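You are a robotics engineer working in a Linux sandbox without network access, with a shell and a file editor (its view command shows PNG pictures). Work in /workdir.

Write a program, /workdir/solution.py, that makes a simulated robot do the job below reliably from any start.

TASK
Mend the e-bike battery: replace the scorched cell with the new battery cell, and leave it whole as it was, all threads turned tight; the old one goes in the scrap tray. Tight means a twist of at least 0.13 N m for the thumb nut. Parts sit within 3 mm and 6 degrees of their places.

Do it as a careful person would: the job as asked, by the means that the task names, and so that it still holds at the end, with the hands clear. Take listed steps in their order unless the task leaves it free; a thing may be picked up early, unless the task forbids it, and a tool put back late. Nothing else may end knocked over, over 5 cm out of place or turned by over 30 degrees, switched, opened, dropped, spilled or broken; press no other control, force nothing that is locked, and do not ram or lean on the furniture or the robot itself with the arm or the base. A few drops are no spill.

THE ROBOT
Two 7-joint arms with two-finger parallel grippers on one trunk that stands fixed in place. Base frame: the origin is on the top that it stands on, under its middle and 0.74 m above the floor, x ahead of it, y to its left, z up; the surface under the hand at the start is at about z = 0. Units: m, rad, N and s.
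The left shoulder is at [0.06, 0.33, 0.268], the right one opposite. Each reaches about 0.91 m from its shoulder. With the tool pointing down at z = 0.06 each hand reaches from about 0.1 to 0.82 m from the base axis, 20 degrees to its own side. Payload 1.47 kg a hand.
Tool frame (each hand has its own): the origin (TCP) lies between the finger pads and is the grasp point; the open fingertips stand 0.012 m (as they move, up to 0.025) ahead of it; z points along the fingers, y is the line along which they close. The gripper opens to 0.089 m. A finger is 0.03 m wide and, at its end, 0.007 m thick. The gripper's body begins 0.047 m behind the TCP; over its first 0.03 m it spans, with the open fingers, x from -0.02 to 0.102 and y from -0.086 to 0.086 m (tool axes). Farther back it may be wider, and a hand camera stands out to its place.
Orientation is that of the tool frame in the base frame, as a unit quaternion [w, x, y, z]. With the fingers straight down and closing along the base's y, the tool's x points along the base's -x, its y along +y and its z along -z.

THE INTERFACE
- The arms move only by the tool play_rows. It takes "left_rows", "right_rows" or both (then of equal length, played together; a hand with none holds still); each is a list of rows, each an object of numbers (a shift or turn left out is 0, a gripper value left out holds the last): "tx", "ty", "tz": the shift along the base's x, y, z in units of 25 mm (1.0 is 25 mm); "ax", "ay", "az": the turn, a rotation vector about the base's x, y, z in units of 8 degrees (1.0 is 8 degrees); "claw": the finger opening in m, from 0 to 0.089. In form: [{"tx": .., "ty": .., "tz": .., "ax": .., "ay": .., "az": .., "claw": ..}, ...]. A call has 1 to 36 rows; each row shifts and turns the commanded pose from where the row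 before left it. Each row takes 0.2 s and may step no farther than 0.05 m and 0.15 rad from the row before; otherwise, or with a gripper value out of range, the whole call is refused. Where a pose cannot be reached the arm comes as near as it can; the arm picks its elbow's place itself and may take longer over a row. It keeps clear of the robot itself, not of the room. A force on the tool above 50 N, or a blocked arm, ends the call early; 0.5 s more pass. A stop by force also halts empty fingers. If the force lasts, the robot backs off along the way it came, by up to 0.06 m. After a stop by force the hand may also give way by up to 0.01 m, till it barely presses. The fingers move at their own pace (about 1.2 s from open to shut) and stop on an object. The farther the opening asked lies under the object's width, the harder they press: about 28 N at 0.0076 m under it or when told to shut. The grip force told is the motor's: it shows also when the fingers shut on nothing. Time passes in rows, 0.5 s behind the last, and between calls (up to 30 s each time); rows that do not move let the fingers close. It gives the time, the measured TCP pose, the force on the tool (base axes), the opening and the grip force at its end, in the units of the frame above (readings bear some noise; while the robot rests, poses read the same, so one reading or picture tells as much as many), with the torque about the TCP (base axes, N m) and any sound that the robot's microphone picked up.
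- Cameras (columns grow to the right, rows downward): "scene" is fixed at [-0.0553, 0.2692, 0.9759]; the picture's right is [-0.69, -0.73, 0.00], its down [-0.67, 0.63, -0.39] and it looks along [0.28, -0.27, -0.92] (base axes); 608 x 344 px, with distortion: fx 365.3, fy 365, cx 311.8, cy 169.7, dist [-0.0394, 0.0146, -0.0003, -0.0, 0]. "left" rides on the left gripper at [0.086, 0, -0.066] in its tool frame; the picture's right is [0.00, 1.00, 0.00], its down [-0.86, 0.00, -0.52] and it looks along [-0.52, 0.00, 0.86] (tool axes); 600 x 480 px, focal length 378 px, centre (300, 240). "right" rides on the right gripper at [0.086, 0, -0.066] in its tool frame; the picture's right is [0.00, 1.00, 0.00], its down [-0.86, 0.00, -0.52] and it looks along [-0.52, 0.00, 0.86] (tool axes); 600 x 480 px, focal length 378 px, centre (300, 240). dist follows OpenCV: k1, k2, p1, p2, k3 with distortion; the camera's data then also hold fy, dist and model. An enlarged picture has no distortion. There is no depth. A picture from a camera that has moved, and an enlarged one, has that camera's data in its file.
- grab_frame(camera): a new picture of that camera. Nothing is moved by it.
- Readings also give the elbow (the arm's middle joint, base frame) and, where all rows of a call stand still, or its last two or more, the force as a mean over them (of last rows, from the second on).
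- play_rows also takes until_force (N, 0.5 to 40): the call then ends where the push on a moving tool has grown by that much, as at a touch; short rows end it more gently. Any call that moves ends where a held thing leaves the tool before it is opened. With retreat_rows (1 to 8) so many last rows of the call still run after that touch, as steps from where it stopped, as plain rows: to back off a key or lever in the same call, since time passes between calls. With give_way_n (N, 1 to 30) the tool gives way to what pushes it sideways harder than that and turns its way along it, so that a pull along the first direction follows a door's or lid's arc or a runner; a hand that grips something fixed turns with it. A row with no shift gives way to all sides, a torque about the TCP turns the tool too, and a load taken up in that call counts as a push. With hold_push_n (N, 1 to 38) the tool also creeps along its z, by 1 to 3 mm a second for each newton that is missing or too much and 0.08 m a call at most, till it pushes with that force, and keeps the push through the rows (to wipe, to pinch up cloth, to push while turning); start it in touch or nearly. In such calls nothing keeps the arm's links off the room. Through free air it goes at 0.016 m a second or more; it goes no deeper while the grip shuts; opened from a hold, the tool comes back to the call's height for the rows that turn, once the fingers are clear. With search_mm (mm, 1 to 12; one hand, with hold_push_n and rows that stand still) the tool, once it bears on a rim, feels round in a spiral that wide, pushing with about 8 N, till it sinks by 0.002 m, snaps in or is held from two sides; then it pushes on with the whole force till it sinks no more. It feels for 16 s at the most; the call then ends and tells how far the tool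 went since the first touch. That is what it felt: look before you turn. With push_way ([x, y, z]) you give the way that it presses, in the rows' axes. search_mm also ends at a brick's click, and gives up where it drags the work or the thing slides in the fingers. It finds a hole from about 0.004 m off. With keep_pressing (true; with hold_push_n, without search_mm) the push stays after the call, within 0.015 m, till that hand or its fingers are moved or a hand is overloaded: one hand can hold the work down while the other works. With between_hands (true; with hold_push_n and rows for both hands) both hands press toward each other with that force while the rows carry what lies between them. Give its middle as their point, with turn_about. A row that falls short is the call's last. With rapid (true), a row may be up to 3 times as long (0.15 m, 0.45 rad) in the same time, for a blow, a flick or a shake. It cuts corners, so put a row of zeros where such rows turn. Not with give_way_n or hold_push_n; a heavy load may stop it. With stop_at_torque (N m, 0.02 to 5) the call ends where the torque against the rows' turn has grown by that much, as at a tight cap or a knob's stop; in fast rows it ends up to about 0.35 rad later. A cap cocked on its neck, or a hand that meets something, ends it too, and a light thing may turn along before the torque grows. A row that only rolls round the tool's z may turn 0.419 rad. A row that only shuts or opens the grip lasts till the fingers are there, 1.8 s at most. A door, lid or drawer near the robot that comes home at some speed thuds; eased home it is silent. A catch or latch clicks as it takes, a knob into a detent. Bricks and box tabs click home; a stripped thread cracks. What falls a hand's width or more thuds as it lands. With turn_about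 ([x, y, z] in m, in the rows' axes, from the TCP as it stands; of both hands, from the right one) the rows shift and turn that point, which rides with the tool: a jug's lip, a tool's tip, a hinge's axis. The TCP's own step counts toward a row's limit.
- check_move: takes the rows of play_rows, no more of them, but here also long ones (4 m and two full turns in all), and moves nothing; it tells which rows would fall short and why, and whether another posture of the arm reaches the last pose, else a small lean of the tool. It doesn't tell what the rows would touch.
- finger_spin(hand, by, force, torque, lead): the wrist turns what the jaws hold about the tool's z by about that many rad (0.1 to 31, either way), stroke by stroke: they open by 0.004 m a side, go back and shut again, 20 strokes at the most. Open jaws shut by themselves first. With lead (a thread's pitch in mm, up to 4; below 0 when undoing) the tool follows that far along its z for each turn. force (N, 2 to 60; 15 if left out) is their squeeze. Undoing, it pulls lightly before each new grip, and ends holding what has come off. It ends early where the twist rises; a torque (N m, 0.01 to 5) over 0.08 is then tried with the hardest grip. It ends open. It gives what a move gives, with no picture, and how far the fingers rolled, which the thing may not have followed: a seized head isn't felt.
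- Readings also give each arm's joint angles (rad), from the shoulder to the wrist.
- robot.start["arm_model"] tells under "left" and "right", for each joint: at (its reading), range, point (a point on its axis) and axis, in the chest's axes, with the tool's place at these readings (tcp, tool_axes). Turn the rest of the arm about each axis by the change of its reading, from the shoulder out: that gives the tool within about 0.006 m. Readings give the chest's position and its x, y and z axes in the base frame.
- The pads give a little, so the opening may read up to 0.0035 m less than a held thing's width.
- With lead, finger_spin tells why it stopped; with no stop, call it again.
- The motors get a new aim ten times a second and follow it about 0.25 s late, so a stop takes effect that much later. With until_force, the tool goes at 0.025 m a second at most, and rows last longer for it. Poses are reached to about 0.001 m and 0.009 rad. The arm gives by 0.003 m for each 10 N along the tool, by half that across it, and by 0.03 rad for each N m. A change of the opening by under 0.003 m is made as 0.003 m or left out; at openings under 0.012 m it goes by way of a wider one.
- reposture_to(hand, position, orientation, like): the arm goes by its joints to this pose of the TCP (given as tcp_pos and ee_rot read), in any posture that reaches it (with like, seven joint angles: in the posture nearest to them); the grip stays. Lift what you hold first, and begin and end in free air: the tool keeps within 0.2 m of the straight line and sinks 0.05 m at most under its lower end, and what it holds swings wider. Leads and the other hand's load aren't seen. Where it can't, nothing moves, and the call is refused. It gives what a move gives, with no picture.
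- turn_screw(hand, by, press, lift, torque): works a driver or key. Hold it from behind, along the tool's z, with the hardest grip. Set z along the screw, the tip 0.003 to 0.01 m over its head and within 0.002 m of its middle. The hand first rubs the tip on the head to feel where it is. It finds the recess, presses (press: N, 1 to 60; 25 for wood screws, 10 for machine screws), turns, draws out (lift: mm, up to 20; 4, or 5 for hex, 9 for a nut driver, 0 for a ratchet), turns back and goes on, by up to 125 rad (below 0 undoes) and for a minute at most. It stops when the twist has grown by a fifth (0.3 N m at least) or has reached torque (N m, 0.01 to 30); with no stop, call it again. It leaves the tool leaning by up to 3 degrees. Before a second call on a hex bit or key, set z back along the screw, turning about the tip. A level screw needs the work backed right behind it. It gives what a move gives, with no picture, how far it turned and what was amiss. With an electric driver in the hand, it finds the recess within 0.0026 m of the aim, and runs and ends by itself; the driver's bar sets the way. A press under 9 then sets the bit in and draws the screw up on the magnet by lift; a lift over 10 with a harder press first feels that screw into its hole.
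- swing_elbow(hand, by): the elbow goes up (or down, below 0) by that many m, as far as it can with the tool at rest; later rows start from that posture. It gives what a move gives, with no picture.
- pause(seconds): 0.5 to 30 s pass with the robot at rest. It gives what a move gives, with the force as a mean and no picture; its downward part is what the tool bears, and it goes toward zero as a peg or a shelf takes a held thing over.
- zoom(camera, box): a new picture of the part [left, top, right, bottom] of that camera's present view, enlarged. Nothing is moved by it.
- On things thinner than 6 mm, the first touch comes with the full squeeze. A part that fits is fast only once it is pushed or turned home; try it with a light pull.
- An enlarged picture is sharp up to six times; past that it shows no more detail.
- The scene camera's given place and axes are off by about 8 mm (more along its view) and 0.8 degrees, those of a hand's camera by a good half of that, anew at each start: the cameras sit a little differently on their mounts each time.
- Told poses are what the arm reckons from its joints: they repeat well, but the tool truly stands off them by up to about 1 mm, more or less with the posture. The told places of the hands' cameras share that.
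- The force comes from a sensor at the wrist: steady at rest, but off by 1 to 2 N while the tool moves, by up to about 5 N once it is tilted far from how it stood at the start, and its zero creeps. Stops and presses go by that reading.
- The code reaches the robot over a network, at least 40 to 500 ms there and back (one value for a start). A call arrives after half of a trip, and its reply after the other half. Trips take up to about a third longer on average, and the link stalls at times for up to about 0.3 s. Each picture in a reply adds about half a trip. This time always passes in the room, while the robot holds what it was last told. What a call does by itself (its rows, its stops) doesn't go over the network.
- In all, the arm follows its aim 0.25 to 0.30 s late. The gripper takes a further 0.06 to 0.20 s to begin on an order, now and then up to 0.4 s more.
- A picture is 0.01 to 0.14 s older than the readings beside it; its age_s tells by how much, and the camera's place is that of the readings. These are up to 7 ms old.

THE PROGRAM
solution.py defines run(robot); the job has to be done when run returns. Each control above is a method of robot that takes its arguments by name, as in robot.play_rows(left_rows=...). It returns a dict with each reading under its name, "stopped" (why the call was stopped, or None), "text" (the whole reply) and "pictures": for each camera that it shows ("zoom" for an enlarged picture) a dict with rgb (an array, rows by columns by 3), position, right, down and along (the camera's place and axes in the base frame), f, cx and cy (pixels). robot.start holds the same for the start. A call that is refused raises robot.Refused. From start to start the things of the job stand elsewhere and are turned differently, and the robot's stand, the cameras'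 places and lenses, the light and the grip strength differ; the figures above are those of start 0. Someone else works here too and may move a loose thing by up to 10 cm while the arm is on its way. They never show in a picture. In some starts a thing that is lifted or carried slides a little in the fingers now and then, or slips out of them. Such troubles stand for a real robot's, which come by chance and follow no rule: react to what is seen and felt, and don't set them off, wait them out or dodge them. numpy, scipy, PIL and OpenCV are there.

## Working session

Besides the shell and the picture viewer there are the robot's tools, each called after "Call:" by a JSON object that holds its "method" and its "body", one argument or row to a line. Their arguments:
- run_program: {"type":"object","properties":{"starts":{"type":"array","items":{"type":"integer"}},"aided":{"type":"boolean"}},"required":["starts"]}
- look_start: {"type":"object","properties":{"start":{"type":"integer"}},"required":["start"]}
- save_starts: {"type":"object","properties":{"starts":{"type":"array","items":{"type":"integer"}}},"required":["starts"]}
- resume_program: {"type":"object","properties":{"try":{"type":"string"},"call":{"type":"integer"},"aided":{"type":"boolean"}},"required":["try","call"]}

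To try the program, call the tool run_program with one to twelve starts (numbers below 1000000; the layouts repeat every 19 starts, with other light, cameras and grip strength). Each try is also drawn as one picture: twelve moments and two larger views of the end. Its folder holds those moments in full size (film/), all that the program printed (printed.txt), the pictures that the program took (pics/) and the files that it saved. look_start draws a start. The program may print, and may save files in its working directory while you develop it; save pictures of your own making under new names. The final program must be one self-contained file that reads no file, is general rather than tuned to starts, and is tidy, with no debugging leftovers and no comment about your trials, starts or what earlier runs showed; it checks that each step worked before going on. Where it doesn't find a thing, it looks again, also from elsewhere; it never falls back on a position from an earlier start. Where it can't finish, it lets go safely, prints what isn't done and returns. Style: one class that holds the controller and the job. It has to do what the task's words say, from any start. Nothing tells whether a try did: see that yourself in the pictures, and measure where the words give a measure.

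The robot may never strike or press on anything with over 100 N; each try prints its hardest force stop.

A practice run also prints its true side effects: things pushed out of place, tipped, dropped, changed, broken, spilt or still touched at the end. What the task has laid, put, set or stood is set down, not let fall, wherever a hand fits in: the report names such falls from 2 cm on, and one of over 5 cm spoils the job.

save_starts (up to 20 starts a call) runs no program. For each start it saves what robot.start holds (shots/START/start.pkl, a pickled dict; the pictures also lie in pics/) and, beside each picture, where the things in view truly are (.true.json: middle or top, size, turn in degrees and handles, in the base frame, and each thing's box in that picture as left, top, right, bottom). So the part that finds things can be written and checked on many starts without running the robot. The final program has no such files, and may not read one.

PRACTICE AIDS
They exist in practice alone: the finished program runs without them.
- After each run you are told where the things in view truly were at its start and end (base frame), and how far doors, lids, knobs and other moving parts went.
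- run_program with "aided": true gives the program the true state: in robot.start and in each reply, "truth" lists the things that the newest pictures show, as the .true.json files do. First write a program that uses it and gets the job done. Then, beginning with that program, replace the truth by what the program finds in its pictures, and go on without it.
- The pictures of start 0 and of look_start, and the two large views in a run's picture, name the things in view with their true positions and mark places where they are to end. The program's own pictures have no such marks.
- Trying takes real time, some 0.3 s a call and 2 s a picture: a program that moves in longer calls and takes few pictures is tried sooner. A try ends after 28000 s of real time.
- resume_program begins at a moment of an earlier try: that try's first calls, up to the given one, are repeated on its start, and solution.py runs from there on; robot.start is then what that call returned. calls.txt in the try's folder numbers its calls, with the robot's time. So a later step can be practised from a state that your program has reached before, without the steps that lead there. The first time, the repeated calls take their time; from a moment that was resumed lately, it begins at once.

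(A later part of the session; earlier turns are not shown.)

```bash
cd /workdir; cat lg.sh sm.sh; ./lg.sh 053_start256 200 270 260
```

```text
#!/bin/bash
# lg.sh run from to [width]: log without plain moves; runs of check lines are folded
f=$(ls -d /workdir/runs/$1 | head -1)/log.txt
awk -v n=${2:-34} -v m=${3:-99999} '($1>=n && $1<=m) || !($1 ~ /^[0-9]+$/)' $f | grep -v ' play .*J \[[-0-9.,]*\] $' | grep -v '> approach\|> work_with\|  repo \|TRUTH battery cell\|< fit \|comes_off = False\|> let_go\|> find\|< put = True\|< pick = True\|< seat =' | sed 's/  */ /g; s/\[ /[/g; s/ \]/]/g; s/ (right hand)//; s/the force on the tool changed by as much.*/touch/; s/the torque grew by.*/torque/; s/ hand would fall short: row [0-9, ]*(/ /' | awk '/check:/{c++; if(c==1) print; next} {if(c>1) print "   ..." c " checks"; c=0; print} END{if(c>1) print "   ..." c " checks"}' | cut -c1-${4:-200}
#!/bin/bash
# sm.sh NNN: troubles per try, repeats folded
for d in $(ls -d /workdir/runs/$1* | sort -V); do echo == $(basename $d) $(tail -1 $d/printed.txt | cut -c1-40); grep "^ *[0-9]* *[0-9.]* < .*RAISED\|INJECT\|Error\|crack\|force on the tool rose\|blocked" $d/log.txt | sed 's/  */ /g; s/ play .*!!/ !!/; s/ < [a-z_]* RAISED//; s/ out of the fingers//' | cut -d' ' -f2,4- | cut -c1-110 | awk '{k=$0; sub(/^[0-9]+ /,"",k); if(k==l){c++} else {if(l!="") printf "%s%s; ", p, (c>1?" x" c:""); p=$0; l=k; c=1}} END{if(l!="") print p (c>1?" x" c:"")}' | cut -c1-${2:-700}; done
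 205 428.5 check: right row 3: joint 7 at its end (1 is at the shoulder); short by 0.011 m and 0.14 rad; another posture of the arm reaches the last pos
   ...5 checks
 230 454.7 < approach = [[0.1399 0.0702 0.0475 -239.8913 0.1353], [0.1399 0.0702 0.0275 -239.8913 0.1353], [0.1398 0.0704 0.1075 -239.8913 0.1353], [0.1399 0.0702 0.0275 -239.8913 0.1353]] (1.9s)
 231 456.9 play 10 {'until_force': 3.0} aim [0.1399 0.0702 0.0095 -239.8913 0.1353] at [0.1405, 0.0702, 0.0298] w 0.024 g 28.0 F [-0.5, 0.5, 0.7] J [-0.0,1.1,1.4,2.4,-1.3,1.2,-3.0] !! stopped in row 7: touch
 231 456.9 < touch_down [0.1399 0.0702 0.0275 -239.8913 0.1353] = 0.002322 
 234 460.1 < spot bar [<view 234>] [0.1406 0.07 0.0066 -240.1007 0.] 0.14 = [[0.1406 0.0696 0.0043 -240.0984 0.], 0.9789] (1.0s)
 234 460.1 > inspect_row
 235 460.1 check: right row 3: joint 7 at its end (1 is at the shoulder); short by 0.006 m and 0.209 rad; another posture of the arm reaches the last pose)
   ...6 checks
 240 460.1 < inspect_row RAISED the cells cannot be looked at
 240 460.1 < find_old_cell RAISED the cells cannot be looked at
 240 460.1 > recover
 242 467.6 > inspect_row
 243 467.6 check: right row 3: joint 2, 7 at its end (1 is at the shoulder); short by 0.006 m and 0.175 rad; another posture of the arm reaches the last pose)
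   ...6 checks
 248 467.6 < inspect_row RAISED the cells cannot be looked at
 248 467.6 < find_old_cell RAISED the cells cannot be looked at
 248 467.6 > recover
 250 473.3 > inspect_row
 251 473.3 check: right row 3: joint 2, 7 at its end (1 is at the shoulder); short by 0.006 m and 0.175 rad; another posture of the arm reaches the last pose)
   ...6 checks
 256 473.3 < inspect_row RAISED the cells cannot be looked at
 256 473.3 < find_old_cell RAISED the cells cannot be looked at
 256 473.3 > give_up
 257 473.3 check: right row 4: joint 2, 7 at its end (1 is at the shoulder); short by 0.03 m and 0.07 rad; another posture of the arm reaches the last pose)
   ...2 checks
 260 485.3 END real 556 s lens [0.0029 -0.0036 0.001 0.0011 0.0011 -0.0003]
```

```bash
cd /workdir; ./lg.sh 053_start285 190 400 220
```

```text
 190 413.3 TRUTH scorched cell [0.176, -0.212, 0.039] -135.0 0
 190 413.3 < spot tray [<view 190>] [0.1759 -0.2125 0.013 -69.6221 0.] 0.14 = [[0.1756 -0.2127 0.013 -69.791 0.], 0.6549] 
 191 413.3 < spot old cell [<view 191>] [0.1757 -0.2124 0.039 -134.897 0.] 0.14 = [[0.1772 -0.2123 0.039 -180. 0.], 0.8805] 
 191 413.3 > fit_new_cell
 191 413.3 > fetch new cell 0
 191 413.3 > pick new cell ~ 0.042
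 193 416.3 check: right row 25: the arm would meet the other arm; short by 0.016 m and 0.017 rad; another posture of the arm reaches the last pose)
 195 424.3 < approach = [[-0.0162 0.2193 0.1469 35.7669 -15.], [-0.0078 0.2253 0.1082 35.7669 -15.], [0.0006 0.2314 0.0696 35.7669 -15.], [0.0006 0.2314 0.0776 35.7669 -15.], [-0.0099 0.2238 0.1259 35.7669 -15.]] 
 196 424.3 < spot new cell [<view 196>] [0.0031 0.2332 0.035 -180. 0.] 0.14 = [[0.0021 0.2315 0.035 -180. 0.], 0.9732] 
 199 426.0 TRUTH thumb nut [0.321, 0.22, 0.007] 18.0 0
 204 433.6 > seat ~ 0.008
 208 439.4 play 36 aim [0.2251 0.0885 0.1796 -269.9632 -15.] at [0.0823, 0.1217, 0.3035] w 0.0 g 21.0 F [-0.5, 0.4, 0.4] J [1.4,-0.2,0.2,2.0,-0.2,1.2,-1.8] !! heard: thud | stopped in row 17: the held thing left the tool
 208 439.4 < approach RAISED the new cell slipped out of the fingers
 208 439.4 < seat RAISED the new cell slipped out of the fingers
 208 439.4 < fit_new_cell RAISED the new cell slipped out of the fingers
 208 439.4 > recover
 211 441.8 < spot new cell [<view 211>] [0.0852 0.1229 0.2689 -336.9654 0.0058] 0.3 = [[0.1202 0.1343 0.019 -180.36 -90.], 0.8307] (3.6s)
 211 441.8 > fit_new_cell
 211 441.8 > fetch new cell 0
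 211 441.8 > pick new cell ~ 0.032
 212 446.9 < pick = False 
 212 446.9 > pick new cell ~ 0.032
 214 447.9 check: right row 9: joint 1, 7 at its end (1 is at the shoulder); short by 0.006 m and 0.087 rad; another posture of the arm reaches the last pose)
   ...47 checks
 261 461.6 < pick = False (4.0s)
 261 461.6 > pick new cell ~ 0.089
 263 463.8 check: right row 11: joint 1, 7 at its end (1 is at the shoulder); short by 0.002 m and 0.14 rad; another posture of the arm reach
   ...10 checks
 274 470.7 < approach = [[0.1202 0.1473 0.1117 -270.36 0.], [0.1202 0.1473 0.0717 -270.36 0.], [0.1202 0.1473 0.0317 -270.36 0.], [0.1202 0.1473 0.0537 -270.36 0.], [0.1202 0.1473 0.0637 -270.36 0.]] (0.7s)
 275 470.7 < spot new cell [<view 275>] [0.1202 0.1343 0.019 -180.36 -90.] 0.14 = [[0.121 0.1332 0.019 -180.5089 -90.], 0.9111] 
 283 480.8 > put_aside
 283 480.8 > put ~
 286 481.9 check: right row 2: joint 7 at its end (1 is at the shoulder); short by 0.007 m and 0.07 rad; another posture of the arm reaches the last pose)
   ...64 checks
 352 494.9 < put = False (4.8s)
 352 494.9 < put_aside RAISED there is no room for the new cell
 352 494.9 < fit_new_cell RAISED there is no room for the new cell
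 352 494.9 > recover
 352 494.9 > put_aside
 352 494.9 > put ~
 355 501.2 check: right row 2: joint 7 at its end (1 is at the shoulder); short by 0.004 m and 0.07 rad; another posture of the arm reaches the last pose)
   ...46 checks
```

```bash
cd /workdir; awk '$1>=125 && $1<=245' runs/053_start256/log.txt | grep -v TRUTH | sed 's/  */ /g' | cut -c1-230 | tail -75
```

```text
 192 416.6 repo 0 {'position': [0.2763062986772019, 0.12969799313392708, 0.1276985777952548], 'like': [0.22510881611163663, 0.38014922647132066, 0.924332196338074, 2.049881338806118, -0.4030221658673276, 0.9120736046431746, -3.295
 193 417.7 repo 0 {'position': [0.2763062986772019, 0.12969799313392708, 0.1276985777952548], 'like': [0.41007591110391295, 0.31246563098548413, 0.7260407674696289, 2.056912203138646, -0.2749605950604924, 0.8698552479944316, -3.38
 194 418.8 repo 0 {'position': [0.2763062986772019, 0.12969799313392708, 0.1276985777952548], 'like': [0.6536732889125059, 0.27672261376591867, 0.4821773592892741, 2.0593961101802067, -0.16698955850169114, 0.8449854668074073, -3.4
 195 419.9 repo 0 {'position': [0.2763062986772019, 0.12969799313392708, 0.1276985777952548], 'like': [0.9440572586853282, 0.25789139688542634, 0.19063541546468635, 2.0612319666523793, -0.061718895626239965, 0.8292391840916303, -3
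 196 421.0 repo 0 {'position': [0.2763062986772019, 0.12969799313392708, 0.1276985777952548], 'like': [1.2852820459385552, 0.2594649391959801, -0.15552838763001184, 2.0642384284675908, 0.0527554817129377, 0.8151128173077512, -3.62
 197 421.0 check: right hand would fall short: row 3, 4, 5, 6, 7, 8, 9, 10, 11, 12, 13, 14, 15, 16, 17, 18, 19, 20, 21, 22, 23, 24, 25, 26, 27 (row 3: joint 7 at its end (1 is at the shoulder); short by 0.007 m and 0.14 rad; anoth
 198 421.0 check: right hand would fall short: row 3, 4, 5, 6, 7, 8, 9, 10, 11, 12, 13, 14, 15, 16, 17, 18, 19, 20, 21 (row 3: joint 7 at its end (1 is at the shoulder); short by 0.011 m and 0.14 rad; another posture of the arm re
 199 422.9 repo 0 {'position': [0.2763062986772019, 0.12969799313392708, 0.1276985777952548], 'like': [0.08773110347270002, 0.4907780775298738, 1.1107582588478135, 2.0357553703706124, -0.5494278209670721, 0.9773763004865618, -3.20
 200 424.0 repo 0 {'position': [0.2763062986772019, 0.12969799313392708, 0.1276985777952548], 'like': [0.22510881611163663, 0.38014922647132066, 0.924332196338074, 2.049881338806118, -0.4030221658673276, 0.9120736046431746, -3.295
 201 425.1 repo 0 {'position': [0.2763062986772019, 0.12969799313392708, 0.1276985777952548], 'like': [0.41007591110391295, 0.31246563098548413, 0.7260407674696289, 2.056912203138646, -0.2749605950604924, 0.8698552479944316, -3.38
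 202 426.2 repo 0 {'position': [0.2763062986772019, 0.12969799313392708, 0.1276985777952548], 'like': [0.6536732889125059, 0.27672261376591867, 0.4821773592892741, 2.0593961101802067, -0.16698955850169114, 0.8449854668074073, -3.4
 203 427.4 repo 0 {'position': [0.2763062986772019, 0.12969799313392708, 0.1276985777952548], 'like': [0.9440572586853282, 0.25789139688542634, 0.19063541546468635, 2.0612319666523793, -0.061718895626239965, 0.8292391840916303, -3
 204 428.5 repo 0 {'position': [0.2763062986772019, 0.12969799313392708, 0.1276985777952548], 'like': [1.2852820459385552, 0.2594649391959801, -0.15552838763001184, 2.0642384284675908, 0.0527554817129377, 0.8151128173077512, -3.62
 205 428.5 check: right hand would fall short: row 3, 4, 5, 6, 7, 8, 9, 10, 11, 12, 13, 14, 15, 16, 17, 18, 19, 20, 21 (row 3: joint 7 at its end (1 is at the shoulder); short by 0.011 m and 0.14 rad; another posture of the arm re
 206 428.5 check: right hand would fall short: row 7, 8, 9, 10 (row 7: joint 7 at its end (1 is at the shoulder); short by 0.007 m and 0.035 rad; another posture of the arm reaches the last pose)
 207 430.3 repo 0 {'position': [0.2763062986772019, 0.12969799313392708, 0.1276985777952548], 'like': [0.08773110347270002, 0.4907780775298738, 1.1107582588478135, 2.0357553703706124, -0.5494278209670721, 0.9773763004865618, -3.20
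 208 431.5 repo 0 {'position': [0.2763062986772019, 0.12969799313392708, 0.1276985777952548], 'like': [0.22510881611163663, 0.38014922647132066, 0.924332196338074, 2.049881338806118, -0.4030221658673276, 0.9120736046431746, -3.295
 209 432.5 repo 0 {'position': [0.2763062986772019, 0.12969799313392708, 0.1276985777952548], 'like': [0.41007591110391295, 0.31246563098548413, 0.7260407674696289, 2.056912203138646, -0.2749605950604924, 0.8698552479944316, -3.38
 210 433.6 repo 0 {'position': [0.2763062986772019, 0.12969799313392708, 0.1276985777952548], 'like': [0.6536732889125059, 0.27672261376591867, 0.4821773592892741, 2.0593961101802067, -0.16698955850169114, 0.8449854668074073, -3.4
 211 434.8 repo 0 {'position': [0.2763062986772019, 0.12969799313392708, 0.1276985777952548], 'like': [0.9440572586853282, 0.25789139688542634, 0.19063541546468635, 2.0612319666523793, -0.061718895626239965, 0.8292391840916303, -3
 212 435.9 repo 0 {'position': [0.2763062986772019, 0.12969799313392708, 0.1276985777952548], 'like': [1.2852820459385552, 0.2594649391959801, -0.15552838763001184, 2.0642384284675908, 0.0527554817129377, 0.8151128173077512, -3.62
 213 435.9 check: right hand would fall short: row 7, 8, 9, 10 (row 7: joint 7 at its end (1 is at the shoulder); short by 0.007 m and 0.035 rad; another posture of the arm reaches the last pose)
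 214 435.9 check: right hand would fall short: row 12, 13, 14 (row 12: joint 7 at its end (1 is at the shoulder); short by 0.01 m and 0.087 rad; another posture of the arm reaches the last pose)
 215 437.8 repo 0 {'position': [0.2763062986772019, 0.12969799313392708, 0.1276985777952548], 'like': [0.08773110347270002, 0.4907780775298738, 1.1107582588478135, 2.0357553703706124, -0.5494278209670721, 0.9773763004865618, -3.20
 216 438.9 repo 0 {'position': [0.2763062986772019, 0.12969799313392708, 0.1276985777952548], 'like': [0.22510881611163663, 0.38014922647132066, 0.924332196338074, 2.049881338806118, -0.4030221658673276, 0.9120736046431746, -3.295
 217 440.0 repo 0 {'position': [0.2763062986772019, 0.12969799313392708, 0.1276985777952548], 'like': [0.41007591110391295, 0.31246563098548413, 0.7260407674696289, 2.056912203138646, -0.2749605950604924, 0.8698552479944316, -3.38
 218 441.1 repo 0 {'position': [0.2763062986772019, 0.12969799313392708, 0.1276985777952548], 'like': [0.6536732889125059, 0.27672261376591867, 0.4821773592892741, 2.0593961101802067, -0.16698955850169114, 0.8449854668074073, -3.4
 219 442.2 repo 0 {'position': [0.2763062986772019, 0.12969799313392708, 0.1276985777952548], 'like': [0.9440572586853282, 0.25789139688542634, 0.19063541546468635, 2.0612319666523793, -0.061718895626239965, 0.8292391840916303, -3
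 220 443.2 repo 0 {'position': [0.2763062986772019, 0.12969799313392708, 0.1276985777952548], 'like': [1.2852820459385552, 0.2594649391959801, -0.15552838763001184, 2.0642384284675908, 0.0527554817129377, 0.8151128173077512, -3.62
 221 443.2 check: right hand would fall short: row 12, 13, 14 (row 12: joint 7 at its end (1 is at the shoulder); short by 0.01 m and 0.087 rad; another posture of the arm reaches the last pose)
 223 445.2 repo 0 {'position': [0.2763062986772019, 0.12969799313392708, 0.1276985777952548], 'like': [0.08773110347270002, 0.4907780775298738, 1.1107582588478135, 2.0357553703706124, -0.5494278209670721, 0.9773763004865618, -3.20
 224 446.4 repo 0 {'position': [0.2763062986772019, 0.12969799313392708, 0.1276985777952548], 'like': [0.22510881611163663, 0.38014922647132066, 0.924332196338074, 2.049881338806118, -0.4030221658673276, 0.9120736046431746, -3.295
 225 447.6 repo 0 {'position': [0.2763062986772019, 0.12969799313392708, 0.1276985777952548], 'like': [0.41007591110391295, 0.31246563098548413, 0.7260407674696289, 2.056912203138646, -0.2749605950604924, 0.8698552479944316, -3.38
 226 448.6 repo 0 {'position': [0.2763062986772019, 0.12969799313392708, 0.1276985777952548], 'like': [0.6536732889125059, 0.27672261376591867, 0.4821773592892741, 2.0593961101802067, -0.16698955850169114, 0.8449854668074073, -3.4
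 227 449.8 repo 0 {'position': [0.2763062986772019, 0.12969799313392708, 0.1276985777952548], 'like': [0.9440572586853282, 0.25789139688542634, 0.19063541546468635, 2.0612319666523793, -0.061718895626239965, 0.8292391840916303, -3
 228 450.9 repo 0 {'position': [0.2763062986772019, 0.12969799313392708, 0.1276985777952548], 'like': [1.2852820459385552, 0.2594649391959801, -0.15552838763001184, 2.0642384284675908, 0.0527554817129377, 0.8151128173077512, -3.62
 230 454.7 play 13 aim [ 0.1399 0.0702 0.0475 -239.8913 0.1353] at [0.1399, 0.0698, 0.0468] w 0.024 g 28.1 F [-0.4, 0.3, -0.5] J [-0.1,1.1,1.5,2.4,-1.3,1.2,-3.0] 
 230 454.7 < approach = [[ 0.1399 0.0702 0.0475 -239.8913 0.1353], [ 0.1399 0.0702 0.0275 -239.8913 0.1353], [ 0.1398 0.0704 0.1075 -239.8913 0.1353], [ 0.1399 0.0702 0.0275 -239.8913 0.1353]] (1.9s)
 231 456.9 play 10 {'until_force': 3.0} aim [ 0.1399 0.0702 0.0095 -239.8913 0.1353] at [0.1405, 0.0702, 0.0298] w 0.024 g 28.0 F [-0.5, 0.5, 0.7] J [-0.0,1.1,1.4,2.4,-1.3,1.2,-3.0] !! stopped in row 7 (right hand): the force on t
 231 456.9 < touch_down [ 0.1399 0.0702 0.0275 -239.8913 0.1353] = 0.002322 
 231 456.9 > let_go
 232 458.6 play 1 aim [ 0.1405 0.0702 0.0298 -240.1007 0.0574] at [0.1405, 0.0702, 0.0297] w 0.0452 g 0.0 F [-0.3, 0.4, 0.5] J [-0.0,1.1,1.4,2.4,-1.3,1.2,-3.0] 
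 233 460.1 play 3 aim [ 0.1404 0.0703 0.1398 -240.1007 0.0574] at [0.1401, 0.0698, 0.1406] w 0.0452 g 0.1 F [-0.7, 0.2, 0.3] J [-0.1,1.1,1.8,2.3,-1.1,1.4,-3.1] 
 233 460.1 < put = True (1.9s)
 233 460.1 > find bar
 234 460.1 < fit bar [<view 234>] [ 0.1406 0.074 0.0043 -240. 0. ] = [[ 0.1406 0.0696 0.0043 -240.0984 0. ], 0.9789] 
 234 460.1 < fit bar [<view 234>] [ 0.1926 -0.014 0.0043 -240. 0. ] = [[ 0.1884 -0.0135 0.0043 -240.1067 0. ], 0] 
 234 460.1 < fit bar [<view 234>] [ 0.1406 0.07 0.0043 -240.1007 0. ] = [[ 0.1406 0.0696 0.0043 -240.0985 0. ], 0.9789] 
 234 460.1 < fit bar [<view 234>] [ 0.1406 0.0696 0.0043 -240.0984 0. ] = [[ 0.1406 0.0696 0.0043 -240.0985 0. ], 0.9789] 
 234 460.1 < fit bar [<view 234>] [ 0.1397 0.0711 0.0043 -240.1067 0. ] = [[ 0.1406 0.0696 0.0043 -240.0985 0. ], 0.9789] 
 234 460.1 < fit bar [<view 234>] [ 0.1406 0.0696 0.0043 -240.0985 0. ] = [[ 0.1406 0.0696 0.0043 -240.0985 0. ], 0.9789] 
 234 460.1 < spot bar [<view 234>] [ 0.1406 0.07 0.0066 -240.1007 0. ] 0.14 = [[ 0.1406 0.0696 0.0043 -240.0984 0. ], 0.9789] (1.0s)
 234 460.1 > work_with right
 234 460.1 > find_old_cell
 234 460.1 > inspect_row
 234 460.1 > work_with right
 234 460.1 > approach ~
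 235 460.1 check: right hand would fall short: row 3, 4, 5, 6, 7, 8, 9, 10, 11, 12, 13, 14, 15, 16, 17, 18, 19 (row 3: joint 7 at its end (1 is at the shoulder); short by 0.006 m and 0.209 rad; another posture of the arm reaches t
 236 460.1 check: right hand would fall short: row 3, 4, 5, 6, 7, 8, 9, 10, 11, 12, 13, 14, 15, 16, 17, 18, 19 (row 3: joint 7 at its end (1 is at the shoulder); short by 0.004 m and 0.192 rad; another posture of the arm reaches t
 237 460.1 check: right hand would fall short: row 3, 4, 5, 6, 7, 8, 9, 10 (row 3: joint 7 at its end (1 is at the shoulder); short by 0.018 m and 0.122 rad; another posture of the arm reaches the last pose)
 238 460.1 check: right hand would fall short: row 3, 4, 5, 6, 7, 8, 9, 10, 11 (row 3: joint 7 at its end (1 is at the shoulder); short by 0.018 m and 0.087 rad; another posture of the arm reaches the last pose)
 239 460.1 check: right hand would fall short: row 3, 4, 5, 6, 7, 8, 9, 10, 11, 12, 13, 14, 15, 16, 17, 18, 19 (row 3: joint 7 at its end (1 is at the shoulder); short by 0.007 m and 0.209 rad; another posture of the arm reaches t
 240 460.1 check: right hand would fall short: row 3, 4, 5, 6, 7, 8, 9, 10, 11, 12, 13, 14, 15, 16, 17, 18, 19 (row 3: joint 7 at its end (1 is at the shoulder); short by 0.004 m and 0.192 rad; another posture of the arm reaches t
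 240 460.1 < inspect_row RAISED the cells cannot be looked at
 240 460.1 < find_old_cell RAISED the cells cannot be looked at
 240 460.1 > recover
 241 466.4 play 1 aim [ 0.1403 0.0693 0.1402 -240.1139 -0.0066] at [0.1403, 0.0697, 0.1402] w 0.0552 g 0.0 F [-0.4, 0.3, 0.1] J [-0.1,1.1,1.8,2.3,-1.1,1.4,-3.1] 
 242 467.6 play 1 aim [ 0.1403 0.0693 0.16 -240.1139 -0.0066] at [0.1406, 0.0705, 0.1598] w 0.0552 g 0.0 F [-0.4, 0.4, 0.3] J [-0.1,1.1,1.8,2.3,-1.1,1.5,-3.1] 
 242 467.6 > find_old_cell
 242 467.6 > inspect_row
 242 467.6 > work_with right
 242 467.6 > approach ~
 243 467.6 check: right hand would fall short: row 3, 4, 5, 6, 7, 8, 9, 10, 11, 12, 13, 14, 15, 16, 17, 18, 19 (row 3: joint 2, 7 at its end (1 is at the shoulder); short by 0.006 m and 0.175 rad; another posture of the arm reache
 244 467.6 check: right hand would fall short: row 3, 4, 5, 6, 7, 8, 9, 10, 11, 12, 13, 14, 15, 16, 17, 18, 19, 20 (row 3: joint 7 at its end (1 is at the shoulder); short by 0.004 m and 0.175 rad; another posture of the arm reach
 245 467.6 check: right hand would fall short: row 3, 4, 5, 6, 7, 8, 9, 10 (row 3: joint 7 at its end (1 is at the shoulder); short by 0.016 m and 0.105 rad; another posture of the arm reaches the last pose)
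```

```bash
cd /workdir; awk '$1>=208 && $1<=290' runs/053_start285/log.txt | grep -v 'TRUTH bat' | sed 's/  */ /g' | cut -c1-230 | grep -v 'check:' | tail -75;  awk '$1>=283 && $1<=352' runs/053_start285/log.txt | grep check | sed 's/  */ /g' | cut -d' ' -f4-| cut -c1-70 | sort | uniq -c | sort -rn | head
```

```text
 208 439.4 play 36 aim [ 0.2251 0.0885 0.1796 -269.9632 -15. ] at [0.0823, 0.1217, 0.3035] w 0.0 g 21.0 F [-0.5, 0.4, 0.4] J [1.4,-0.2,0.2,2.0,-0.2,1.2,-1.8] !! heard: thud | stopped in row 17 (right hand): the held thing left the
 208 439.4 < approach RAISED the new cell slipped out of the fingers
 208 439.4 < seat RAISED the new cell slipped out of the fingers
 208 439.4 < fit_new_cell RAISED the new cell slipped out of the fingers
 208 439.4 > recover
 209 440.9 play 1 aim [ 0.0823 0.1217 0.3035 -336.9654 -14.9942] at [0.0822, 0.1217, 0.3036] w 0.04 g 0.1 F [-0.5, 0.2, 0.4] J [1.4,-0.2,0.2,2.0,-0.2,1.2,-1.8] 
 210 441.8 play 1 aim [ 0.0823 0.1217 0.3035 -336.9654 -14.9942] at [0.0822, 0.1217, 0.3036] w 0.04 g 0.0 F [-0.6, 0.2, 0.3] J [1.4,-0.2,0.2,2.0,-0.2,1.2,-1.8] 
 210 441.8 > find new cell
 211 441.8 < fit new cell [<view 211>] [ 0.0932 0.1309 0.035 -360. 0. ] = [[ 0.1012 0.1333 0.035 -360. 0. ], 0.4196] 
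 211 441.8 < fit new cell [<view 211>] [ 0.0852 0.1229 0.035 -336.9654 0. ] = [[ 0.0825 0.1289 0.035 -336.9654 0. ], 0.2589] 
 211 441.8 < fit new cell [<view 211>] [ 0.0852 0.1229 0.0105 -336.9654 -90. ] = [[ 0.0854 0.1356 0.0105 -360.3425 -90. ], 0.5063] 
 211 441.8 < fit new cell [<view 211>] [ 0.1252 0.1349 0.019 -176. -90. ] = [[ 0.1202 0.1343 0.019 -180.36 -90. ], 0.9107] 
 211 441.8 < fit new cell [<view 211>] [ 0.0852 0.1229 0.019 -336.9654 -90. ] = [[ 0.0878 0.1345 0.019 -360.5014 -90. ], 0.5422] 
 211 441.8 < fit new cell [<view 211>] [ 0.1932 0.1549 0.0885 -476. -90. ] = [[ 0.1912 0.1565 0.0885 -482.6014 -90. ], 0.375] 
 211 441.8 < fit new cell [<view 211>] [ 0.1852 0.1149 0.0885 -496. -90. ] = [[ 0.1895 0.1167 0.0885 -486.2375 -90. ], 0.2768] 
 211 441.8 < spot new cell [<view 211>] [ 0.0852 0.1229 0.2689 -336.9654 0.0058] 0.3 = [[ 0.1202 0.1343 0.019 -180.36 -90. ], 0.8307] (3.6s)
 211 441.8 > work_with right
 211 441.8 > fit_new_cell
 211 441.8 > fetch new cell 0
 211 441.8 > work_with right
 211 441.8 > pick new cell ~ 0.032
 212 446.9 play 1 aim [ 0.0826 0.1216 0.3036 -336.8973 -15.1037] at [0.0822, 0.1217, 0.3036] w 0.032 g 0.1 F [-0.6, 0.2, 0.3] J [1.4,-0.2,0.2,2.0,-0.2,1.2,-1.8] 
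 212 446.9 > approach ~ [new cell]
 212 446.9 < pick = False 
 212 446.9 > work_with right
 212 446.9 > pick new cell ~ 0.032
 213 447.9 play 1 aim [ 0.0826 0.1216 0.3036 -336.8973 -15.1037] at [0.0822, 0.1217, 0.3036] w 0.032 g 0.0 F [-0.6, 0.2, 0.3] J [1.4,-0.2,0.2,2.0,-0.2,1.2,-1.8] 
 213 447.9 > approach ~ [new cell]
 259 461.6 repo 0 {'position': [0.08264029226237862, 0.12155280221968204, 0.30360315443923647], 'like': [1.1063742065366187, -0.20063712151168045, 0.4657506316256281, 2.0874706999501544, -0.11748664702092423, 1.105068261316022, -1
 261 461.6 < pick = False (4.0s)
 261 461.6 > work_with right
 261 461.6 > pick new cell ~ 0.089
 262 463.8 play 1 aim [ 0.0826 0.1216 0.3036 -336.8973 -15.1037] at [0.0824, 0.1216, 0.3035] w 0.0883 g 0.1 F [-0.7, 0.2, 0.1] J [1.1,-0.2,0.5,2.0,-0.2,1.2,-1.9] 
 262 463.8 > approach ~ [new cell]
 274 470.7 play 17 aim [ 0.1202 0.1473 0.1117 -270.36 0. ] at [0.1205, 0.1472, 0.1113] w 0.0883 g 0.1 F [-0.8, 0.2, 0.3] J [0.5,0.3,1.0,2.2,-0.4,0.8,-3.0] 
 274 470.7 < approach = [[ 0.1202 0.1473 0.1117 -270.36 0. ], [ 0.1202 0.1473 0.0717 -270.36 0. ], [ 0.1202 0.1473 0.0317 -270.36 0. ], [ 0.1202 0.1473 0.0537 -270.36 0. ], [ 0.1202 0.1473 0.0637 -270.36 0. ]] (0.7s)
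 274 470.7 > find new cell
 275 470.7 < fit new cell [<view 275>] [ 0.1242 0.1343 0.019 -184. -90. ] = [[ 0.121 0.1332 0.019 -180.5089 -90. ], 0.9911] 
 275 470.7 < fit new cell [<view 275>] [ 0.1202 0.1343 0.019 -180.36 -90. ] = [[ 0.121 0.1332 0.019 -180.5089 -90. ], 0.9911] 
 275 470.7 < spot new cell [<view 275>] [ 0.1202 0.1343 0.019 -180.36 -90. ] 0.14 = [[ 0.121 0.1332 0.019 -180.5089 -90. ], 0.9111] 
 275 470.7 > work_with right
 277 472.5 play 1 aim [ 0.1211 0.1462 0.0717 -270.5089 0. ] at [0.1201, 0.1466, 0.0727] w 0.0883 g 0.1 F [-0.6, 0.3, 0.3] J [0.6,0.4,0.9,2.2,-0.5,0.8,-2.9] 
 278 472.5 < fit new cell [<view 278>] [ 0.121 0.1332 0.019 -180.5089 -90. ] = [[ 0.121 0.1333 0.019 -180.6649 -90. ], 0.9722] 
 279 473.8 play 1 aim [ 0.1211 0.1462 0.0677 -270.5089 0. ] at [0.121, 0.1464, 0.0675] w 0.0883 g 0.1 F [-0.6, -0.1, 0.2] J [0.6,0.4,0.9,2.2,-0.5,0.7,-2.9] 
 280 476.1 play 8 {'until_force': 4} aim [ 0.1211 0.1462 0.0317 -270.5089 0. ] at [0.1205, 0.1468, 0.0316] w 0.0883 g 0.2 F [-0.6, -0.1, 0.4] J [0.7,0.5,0.8,2.2,-0.6,0.7,-2.8] 
 281 478.1 play 1 aim [ 0.1211 0.1462 0.0317 -270.5089 0. ] at [0.1206, 0.1468, 0.0317] w 0.0699 g 27.0 F [-0.7, -0.1, 0.6] J [0.7,0.5,0.8,2.2,-0.6,0.7,-2.8] 
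 282 479.9 play 5 {'until_force': 38} aim [ 0.1211 0.1462 0.0537 -270.5089 0. ] at [0.1206, 0.1465, 0.0534] w 0.0699 g 27.2 F [-1.0, 0.1, -0.5] J [0.6,0.5,0.8,2.2,-0.5,0.7,-2.9] 
 283 480.8 play 1 aim [ 0.1211 0.1462 0.0637 -270.5089 0. ] at [0.1203, 0.1461, 0.0631] w 0.0699 g 27.8 F [-0.8, 0.1, -0.2] J [0.6,0.4,0.9,2.2,-0.5,0.7,-2.9] 
 283 480.8 < pick = True (1.3s)
 283 480.8 > put_aside
 283 480.8 > put ~
 283 480.8 > approach ~ [] 0.089
 285 481.9 play 1 aim [ 0.1211 0.1462 0.0637 -270.5089 0. ] at [0.1203, 0.1463, 0.0631] w 0.0699 g 26.6 F [-0.9, 0.2, -0.2] J [0.6,0.4,0.9,2.2,-0.5,0.7,-2.9] 
     36 check: right hand would fall short: row 5, 6, 7, 8, 9, 10, 11, 12, 13,
      7 check: right hand would fall short: row 3, 4, 5, 6, 7, 8, 9, 10, 11, 1
      6 check: right hand would fall short: row 4, 5, 6, 7, 8, 9, 10, 11, 12, 
      4 check: right hand would fall short: row 6, 7, 8, 9, 10, 11, 12, 13, 14
      2 check: right hand would fall short: row 3, 4, 5, 6, 7, 8, 9, 10 (row 3
      2 check: right hand would fall short: row 2, 3, 4, 5, 6, 7, 8, 9, 10, 11
      1 check: right hand would fall short: row 8, 9, 10, 11, 12, 13 (row 8: t
      1 check: right hand would fall short: row 7, 9, 10, 11, 12, 13, 14 (row 
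      1 check: right hand would fall short: row 7, 10, 11, 12, 13, 14 (row 7: 
      1 check: right hand would fall short: row 6, 8, 9, 10, 11, 12, 13, 14, 1
```

```bash
cd /workdir; ./lg.sh 053_start266 545 620 210
```

```text
 545 948.1 play 10 {'until_force': 3.0} aim [0.31 0.22 0.0095 -119.9574 0.] at [0.3102, 0.2203, 0.0266] w 0.02 g 28.0 F [1.3, 0.6, 0.5] J [1.0,0.7,0.2,1.6,-0.2,0.8,0.2] !! stopped in row 8: touch
 545 948.1 < touch_down [0.31 0.22 0.0275 -119.9574 0.] = -0.0009001 
 548 950.7 TRUTH thumb nut [0.31, 0.22, 0.007] 49.0 180
 548 950.7 < spot second nut [<view 548>] [0.3102 0.2203 0.0051 -119.7427 0.] 0.14 = [[0.312 0.2229 0.006 -180. 0.], 1] 
 548 950.7 > pick second nut ~ 0.04
 551 958.8 < approach = [[0.3162 0.1795 0.0987 -264.501 -33.], [0.3141 0.2012 0.0652 -264.501 -33.], [0.312 0.2229 0.0316 -264.501 -33.], [0.312 0.2229 0.0396 -264.501 -33.], [0.3146 0.1958 0.0816 -264.501 -33.
 552 958.8 < spot second nut [<view 552>] [0.312 0.2229 0.006 -180. 0.] 0.14 = [[0.3113 0.2084 0.006 -180. 0.], 0.7955] 
 554 961.2 < approach = [[0.3151 0.165 0.0987 -265.0193 -33.], [0.3132 0.1867 0.0652 -265.0193 -33.], [0.3113 0.2084 0.0316 -265.0193 -33.], [0.3113 0.2084 0.0396 -265.0193 -33.], [0.3136 0.1813 0.0816 -265.019
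 555 961.2 < spot second nut [<view 555>] [0.3113 0.2084 0.006 -180. 0.] 0.14 = [[0.3112 0.2074 0.006 -180. 0.], 0.8182] 
 558 962.8 TRUTH thumb nut [0.305, 0.274, 0.007] 49.0 180
 560 965.6 < approach = [[0.3141 0.1737 0.104 -265.0565 -25.], [0.3127 0.1905 0.0677 -265.0565 -25.], [0.3112 0.2074 0.0315 -265.0565 -25.], [0.3112 0.2074 0.0395 -265.0565 -25.], [0.313 0.1863 0.0848 -265.0565
 561 965.6 < spot second nut [<view 561>] [0.3112 0.2074 0.006 -180. 0.] 0.14 = [[0.3056 0.2604 0.006 -180. 0.], 0.8864] 
 562 965.6 check: right row 17: the arm is stretched; short by 0.015 m and 0.14 rad; another posture of the arm reaches the last pose)
   ...2 checks
 566 979.0 < approach = [[0.2721 0.2648 0.104 -7.5915 -25.], [0.2889 0.2626 0.0677 -7.5915 -25.], [0.3056 0.2604 0.0315 -7.5915 -25.], [0.3056 0.2604 0.0395 -7.5915 -25.], [0.2847 0.2632 0.0848 -7.5915 -25.]] (
 567 979.0 < spot second nut [<view 567>] [0.3056 0.2604 0.006 -180. 0.] 0.14 = [[0.2981 0.274 0.006 -180. 0.], 0.7727] 
 569 983.2 < approach = [[0.271 0.2941 0.104 -36.5192 -25.], [0.2846 0.284 0.0677 -36.5192 -25.], [0.2981 0.274 0.0315 -36.5192 -25.], [0.2981 0.274 0.0395 -36.5192 -25.], [0.2812 0.2865 0.0848 -36.5192 -25.]] 
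 570 983.2 TRUTH thumb nut [0.401, -0.171, 0.007] 160.0 0
 570 983.2 < spot second nut [<view 570>] [0.2981 0.274 0.006 -180. 0.] 0.14 = [[0.2983 0.2779 0.006 -180. 0.], 0.7045] 
 573 984.9 TRUTH thumb nut [0.305, 0.274, 0.007] 49.0 180
 578 993.3 > tip_over second nut
 578 993.3 > put ~
 580 1000.6 play 36 aim [0.4958 -0.41 0.05 -179.9574 47.] at [0.2597, -0.0187, 0.1276] w 0.0 g 21.5 F [1.2, 0.8, -0.9] J [1.0,-0.2,0.1,2.6,-0.1,0.7,1.1] !! heard: thud | stopped in row 27: the held thing left t
 580 1000.6 < approach RAISED the second nut slipped out of the fingers
 580 1000.6 < put RAISED the second nut slipped out of the fingers
 580 1000.6 < tip_over RAISED the second nut slipped out of the fingers
 580 1000.6 < turn_over RAISED the second nut slipped out of the fingers
 580 1000.6 < screw_on RAISED the second nut slipped out of the fingers
 580 1000.6 < put_on RAISED the second nut slipped out of the fingers
 580 1000.6 > recover
 583 1003.1 TRUTH thumb nut [0.328, -0.006, 0.007] -39.0 0
 583 1003.1 < spot second nut [<view 583>] [0.273 -0.0187 0.1058 -179.8791 31.4234] 0.3 = [[0.3294 -0.0061 0.006 -180. 0.], 1] 
 583 1003.1 > put_on second nut
 583 1003.1 > fetch second nut 0
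 583 1003.1 > pick second nut ~ 0.04
 584 1004.5 < pick = False 
 584 1004.5 > pick second nut ~ 0.03
 585 1006.0 < pick = False 
 587 1010.0 < approach = [[0.38 -0.33 0.36 -180. 0.]] 
 589 1015.0 > pick second nut ~ 0.04
 590 1016.5 < pick = False 
 590 1016.5 > pick second nut ~ 0.03
 591 1018.4 < pick = False 
 591 1018.4 < fetch RAISED there is no way to the second nut
 591 1018.4 < put_on RAISED there is no way to the second nut
 591 1018.4 > recover
 593 1020.8 > put_on second nut
 593 1020.8 > fetch second nut 0
 596 1025.9 > pick second nut ~ 0.04
 597 1027.2 < pick = False 
 597 1027.2 > pick second nut ~ 0.03
 598 1028.8 < pick = False 
 600 1033.4 > pick second nut ~ 0.04
 601 1034.3 < pick = False 
 601 1034.3 > pick second nut ~ 0.03
 602 1036.1 < pick = False 
 602 1036.1 < fetch RAISED there is no way to the second nut
 602 1036.1 < put_on RAISED there is no way to the second nut
 602 1036.1 > recover
 604 1038.7 > put_on second nut
 604 1038.7 > fetch second nut 0
 607 1043.8 > pick second nut ~ 0.04
 608 1045.2 < pick = False 
 608 1045.2 > pick second nut ~ 0.03
 609 1047.0 < pick = False 
 611 1051.5 > pick second nut ~ 0.04
 612 1052.5 < pick = False 
 612 1052.5 > pick second nut ~ 0.03
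 613 1054.2 < pick = False 
 613 1054.2 < fetch RAISED there is no way to the second nut
 613 1054.2 < put_on RAISED there is no way to the second nut
 613 1054.2 > give_up
 614 1055.6 END real 1104 s lens [0.0025 0.0052 0.0088 -0.0002 0.0005 -0.0034]
```

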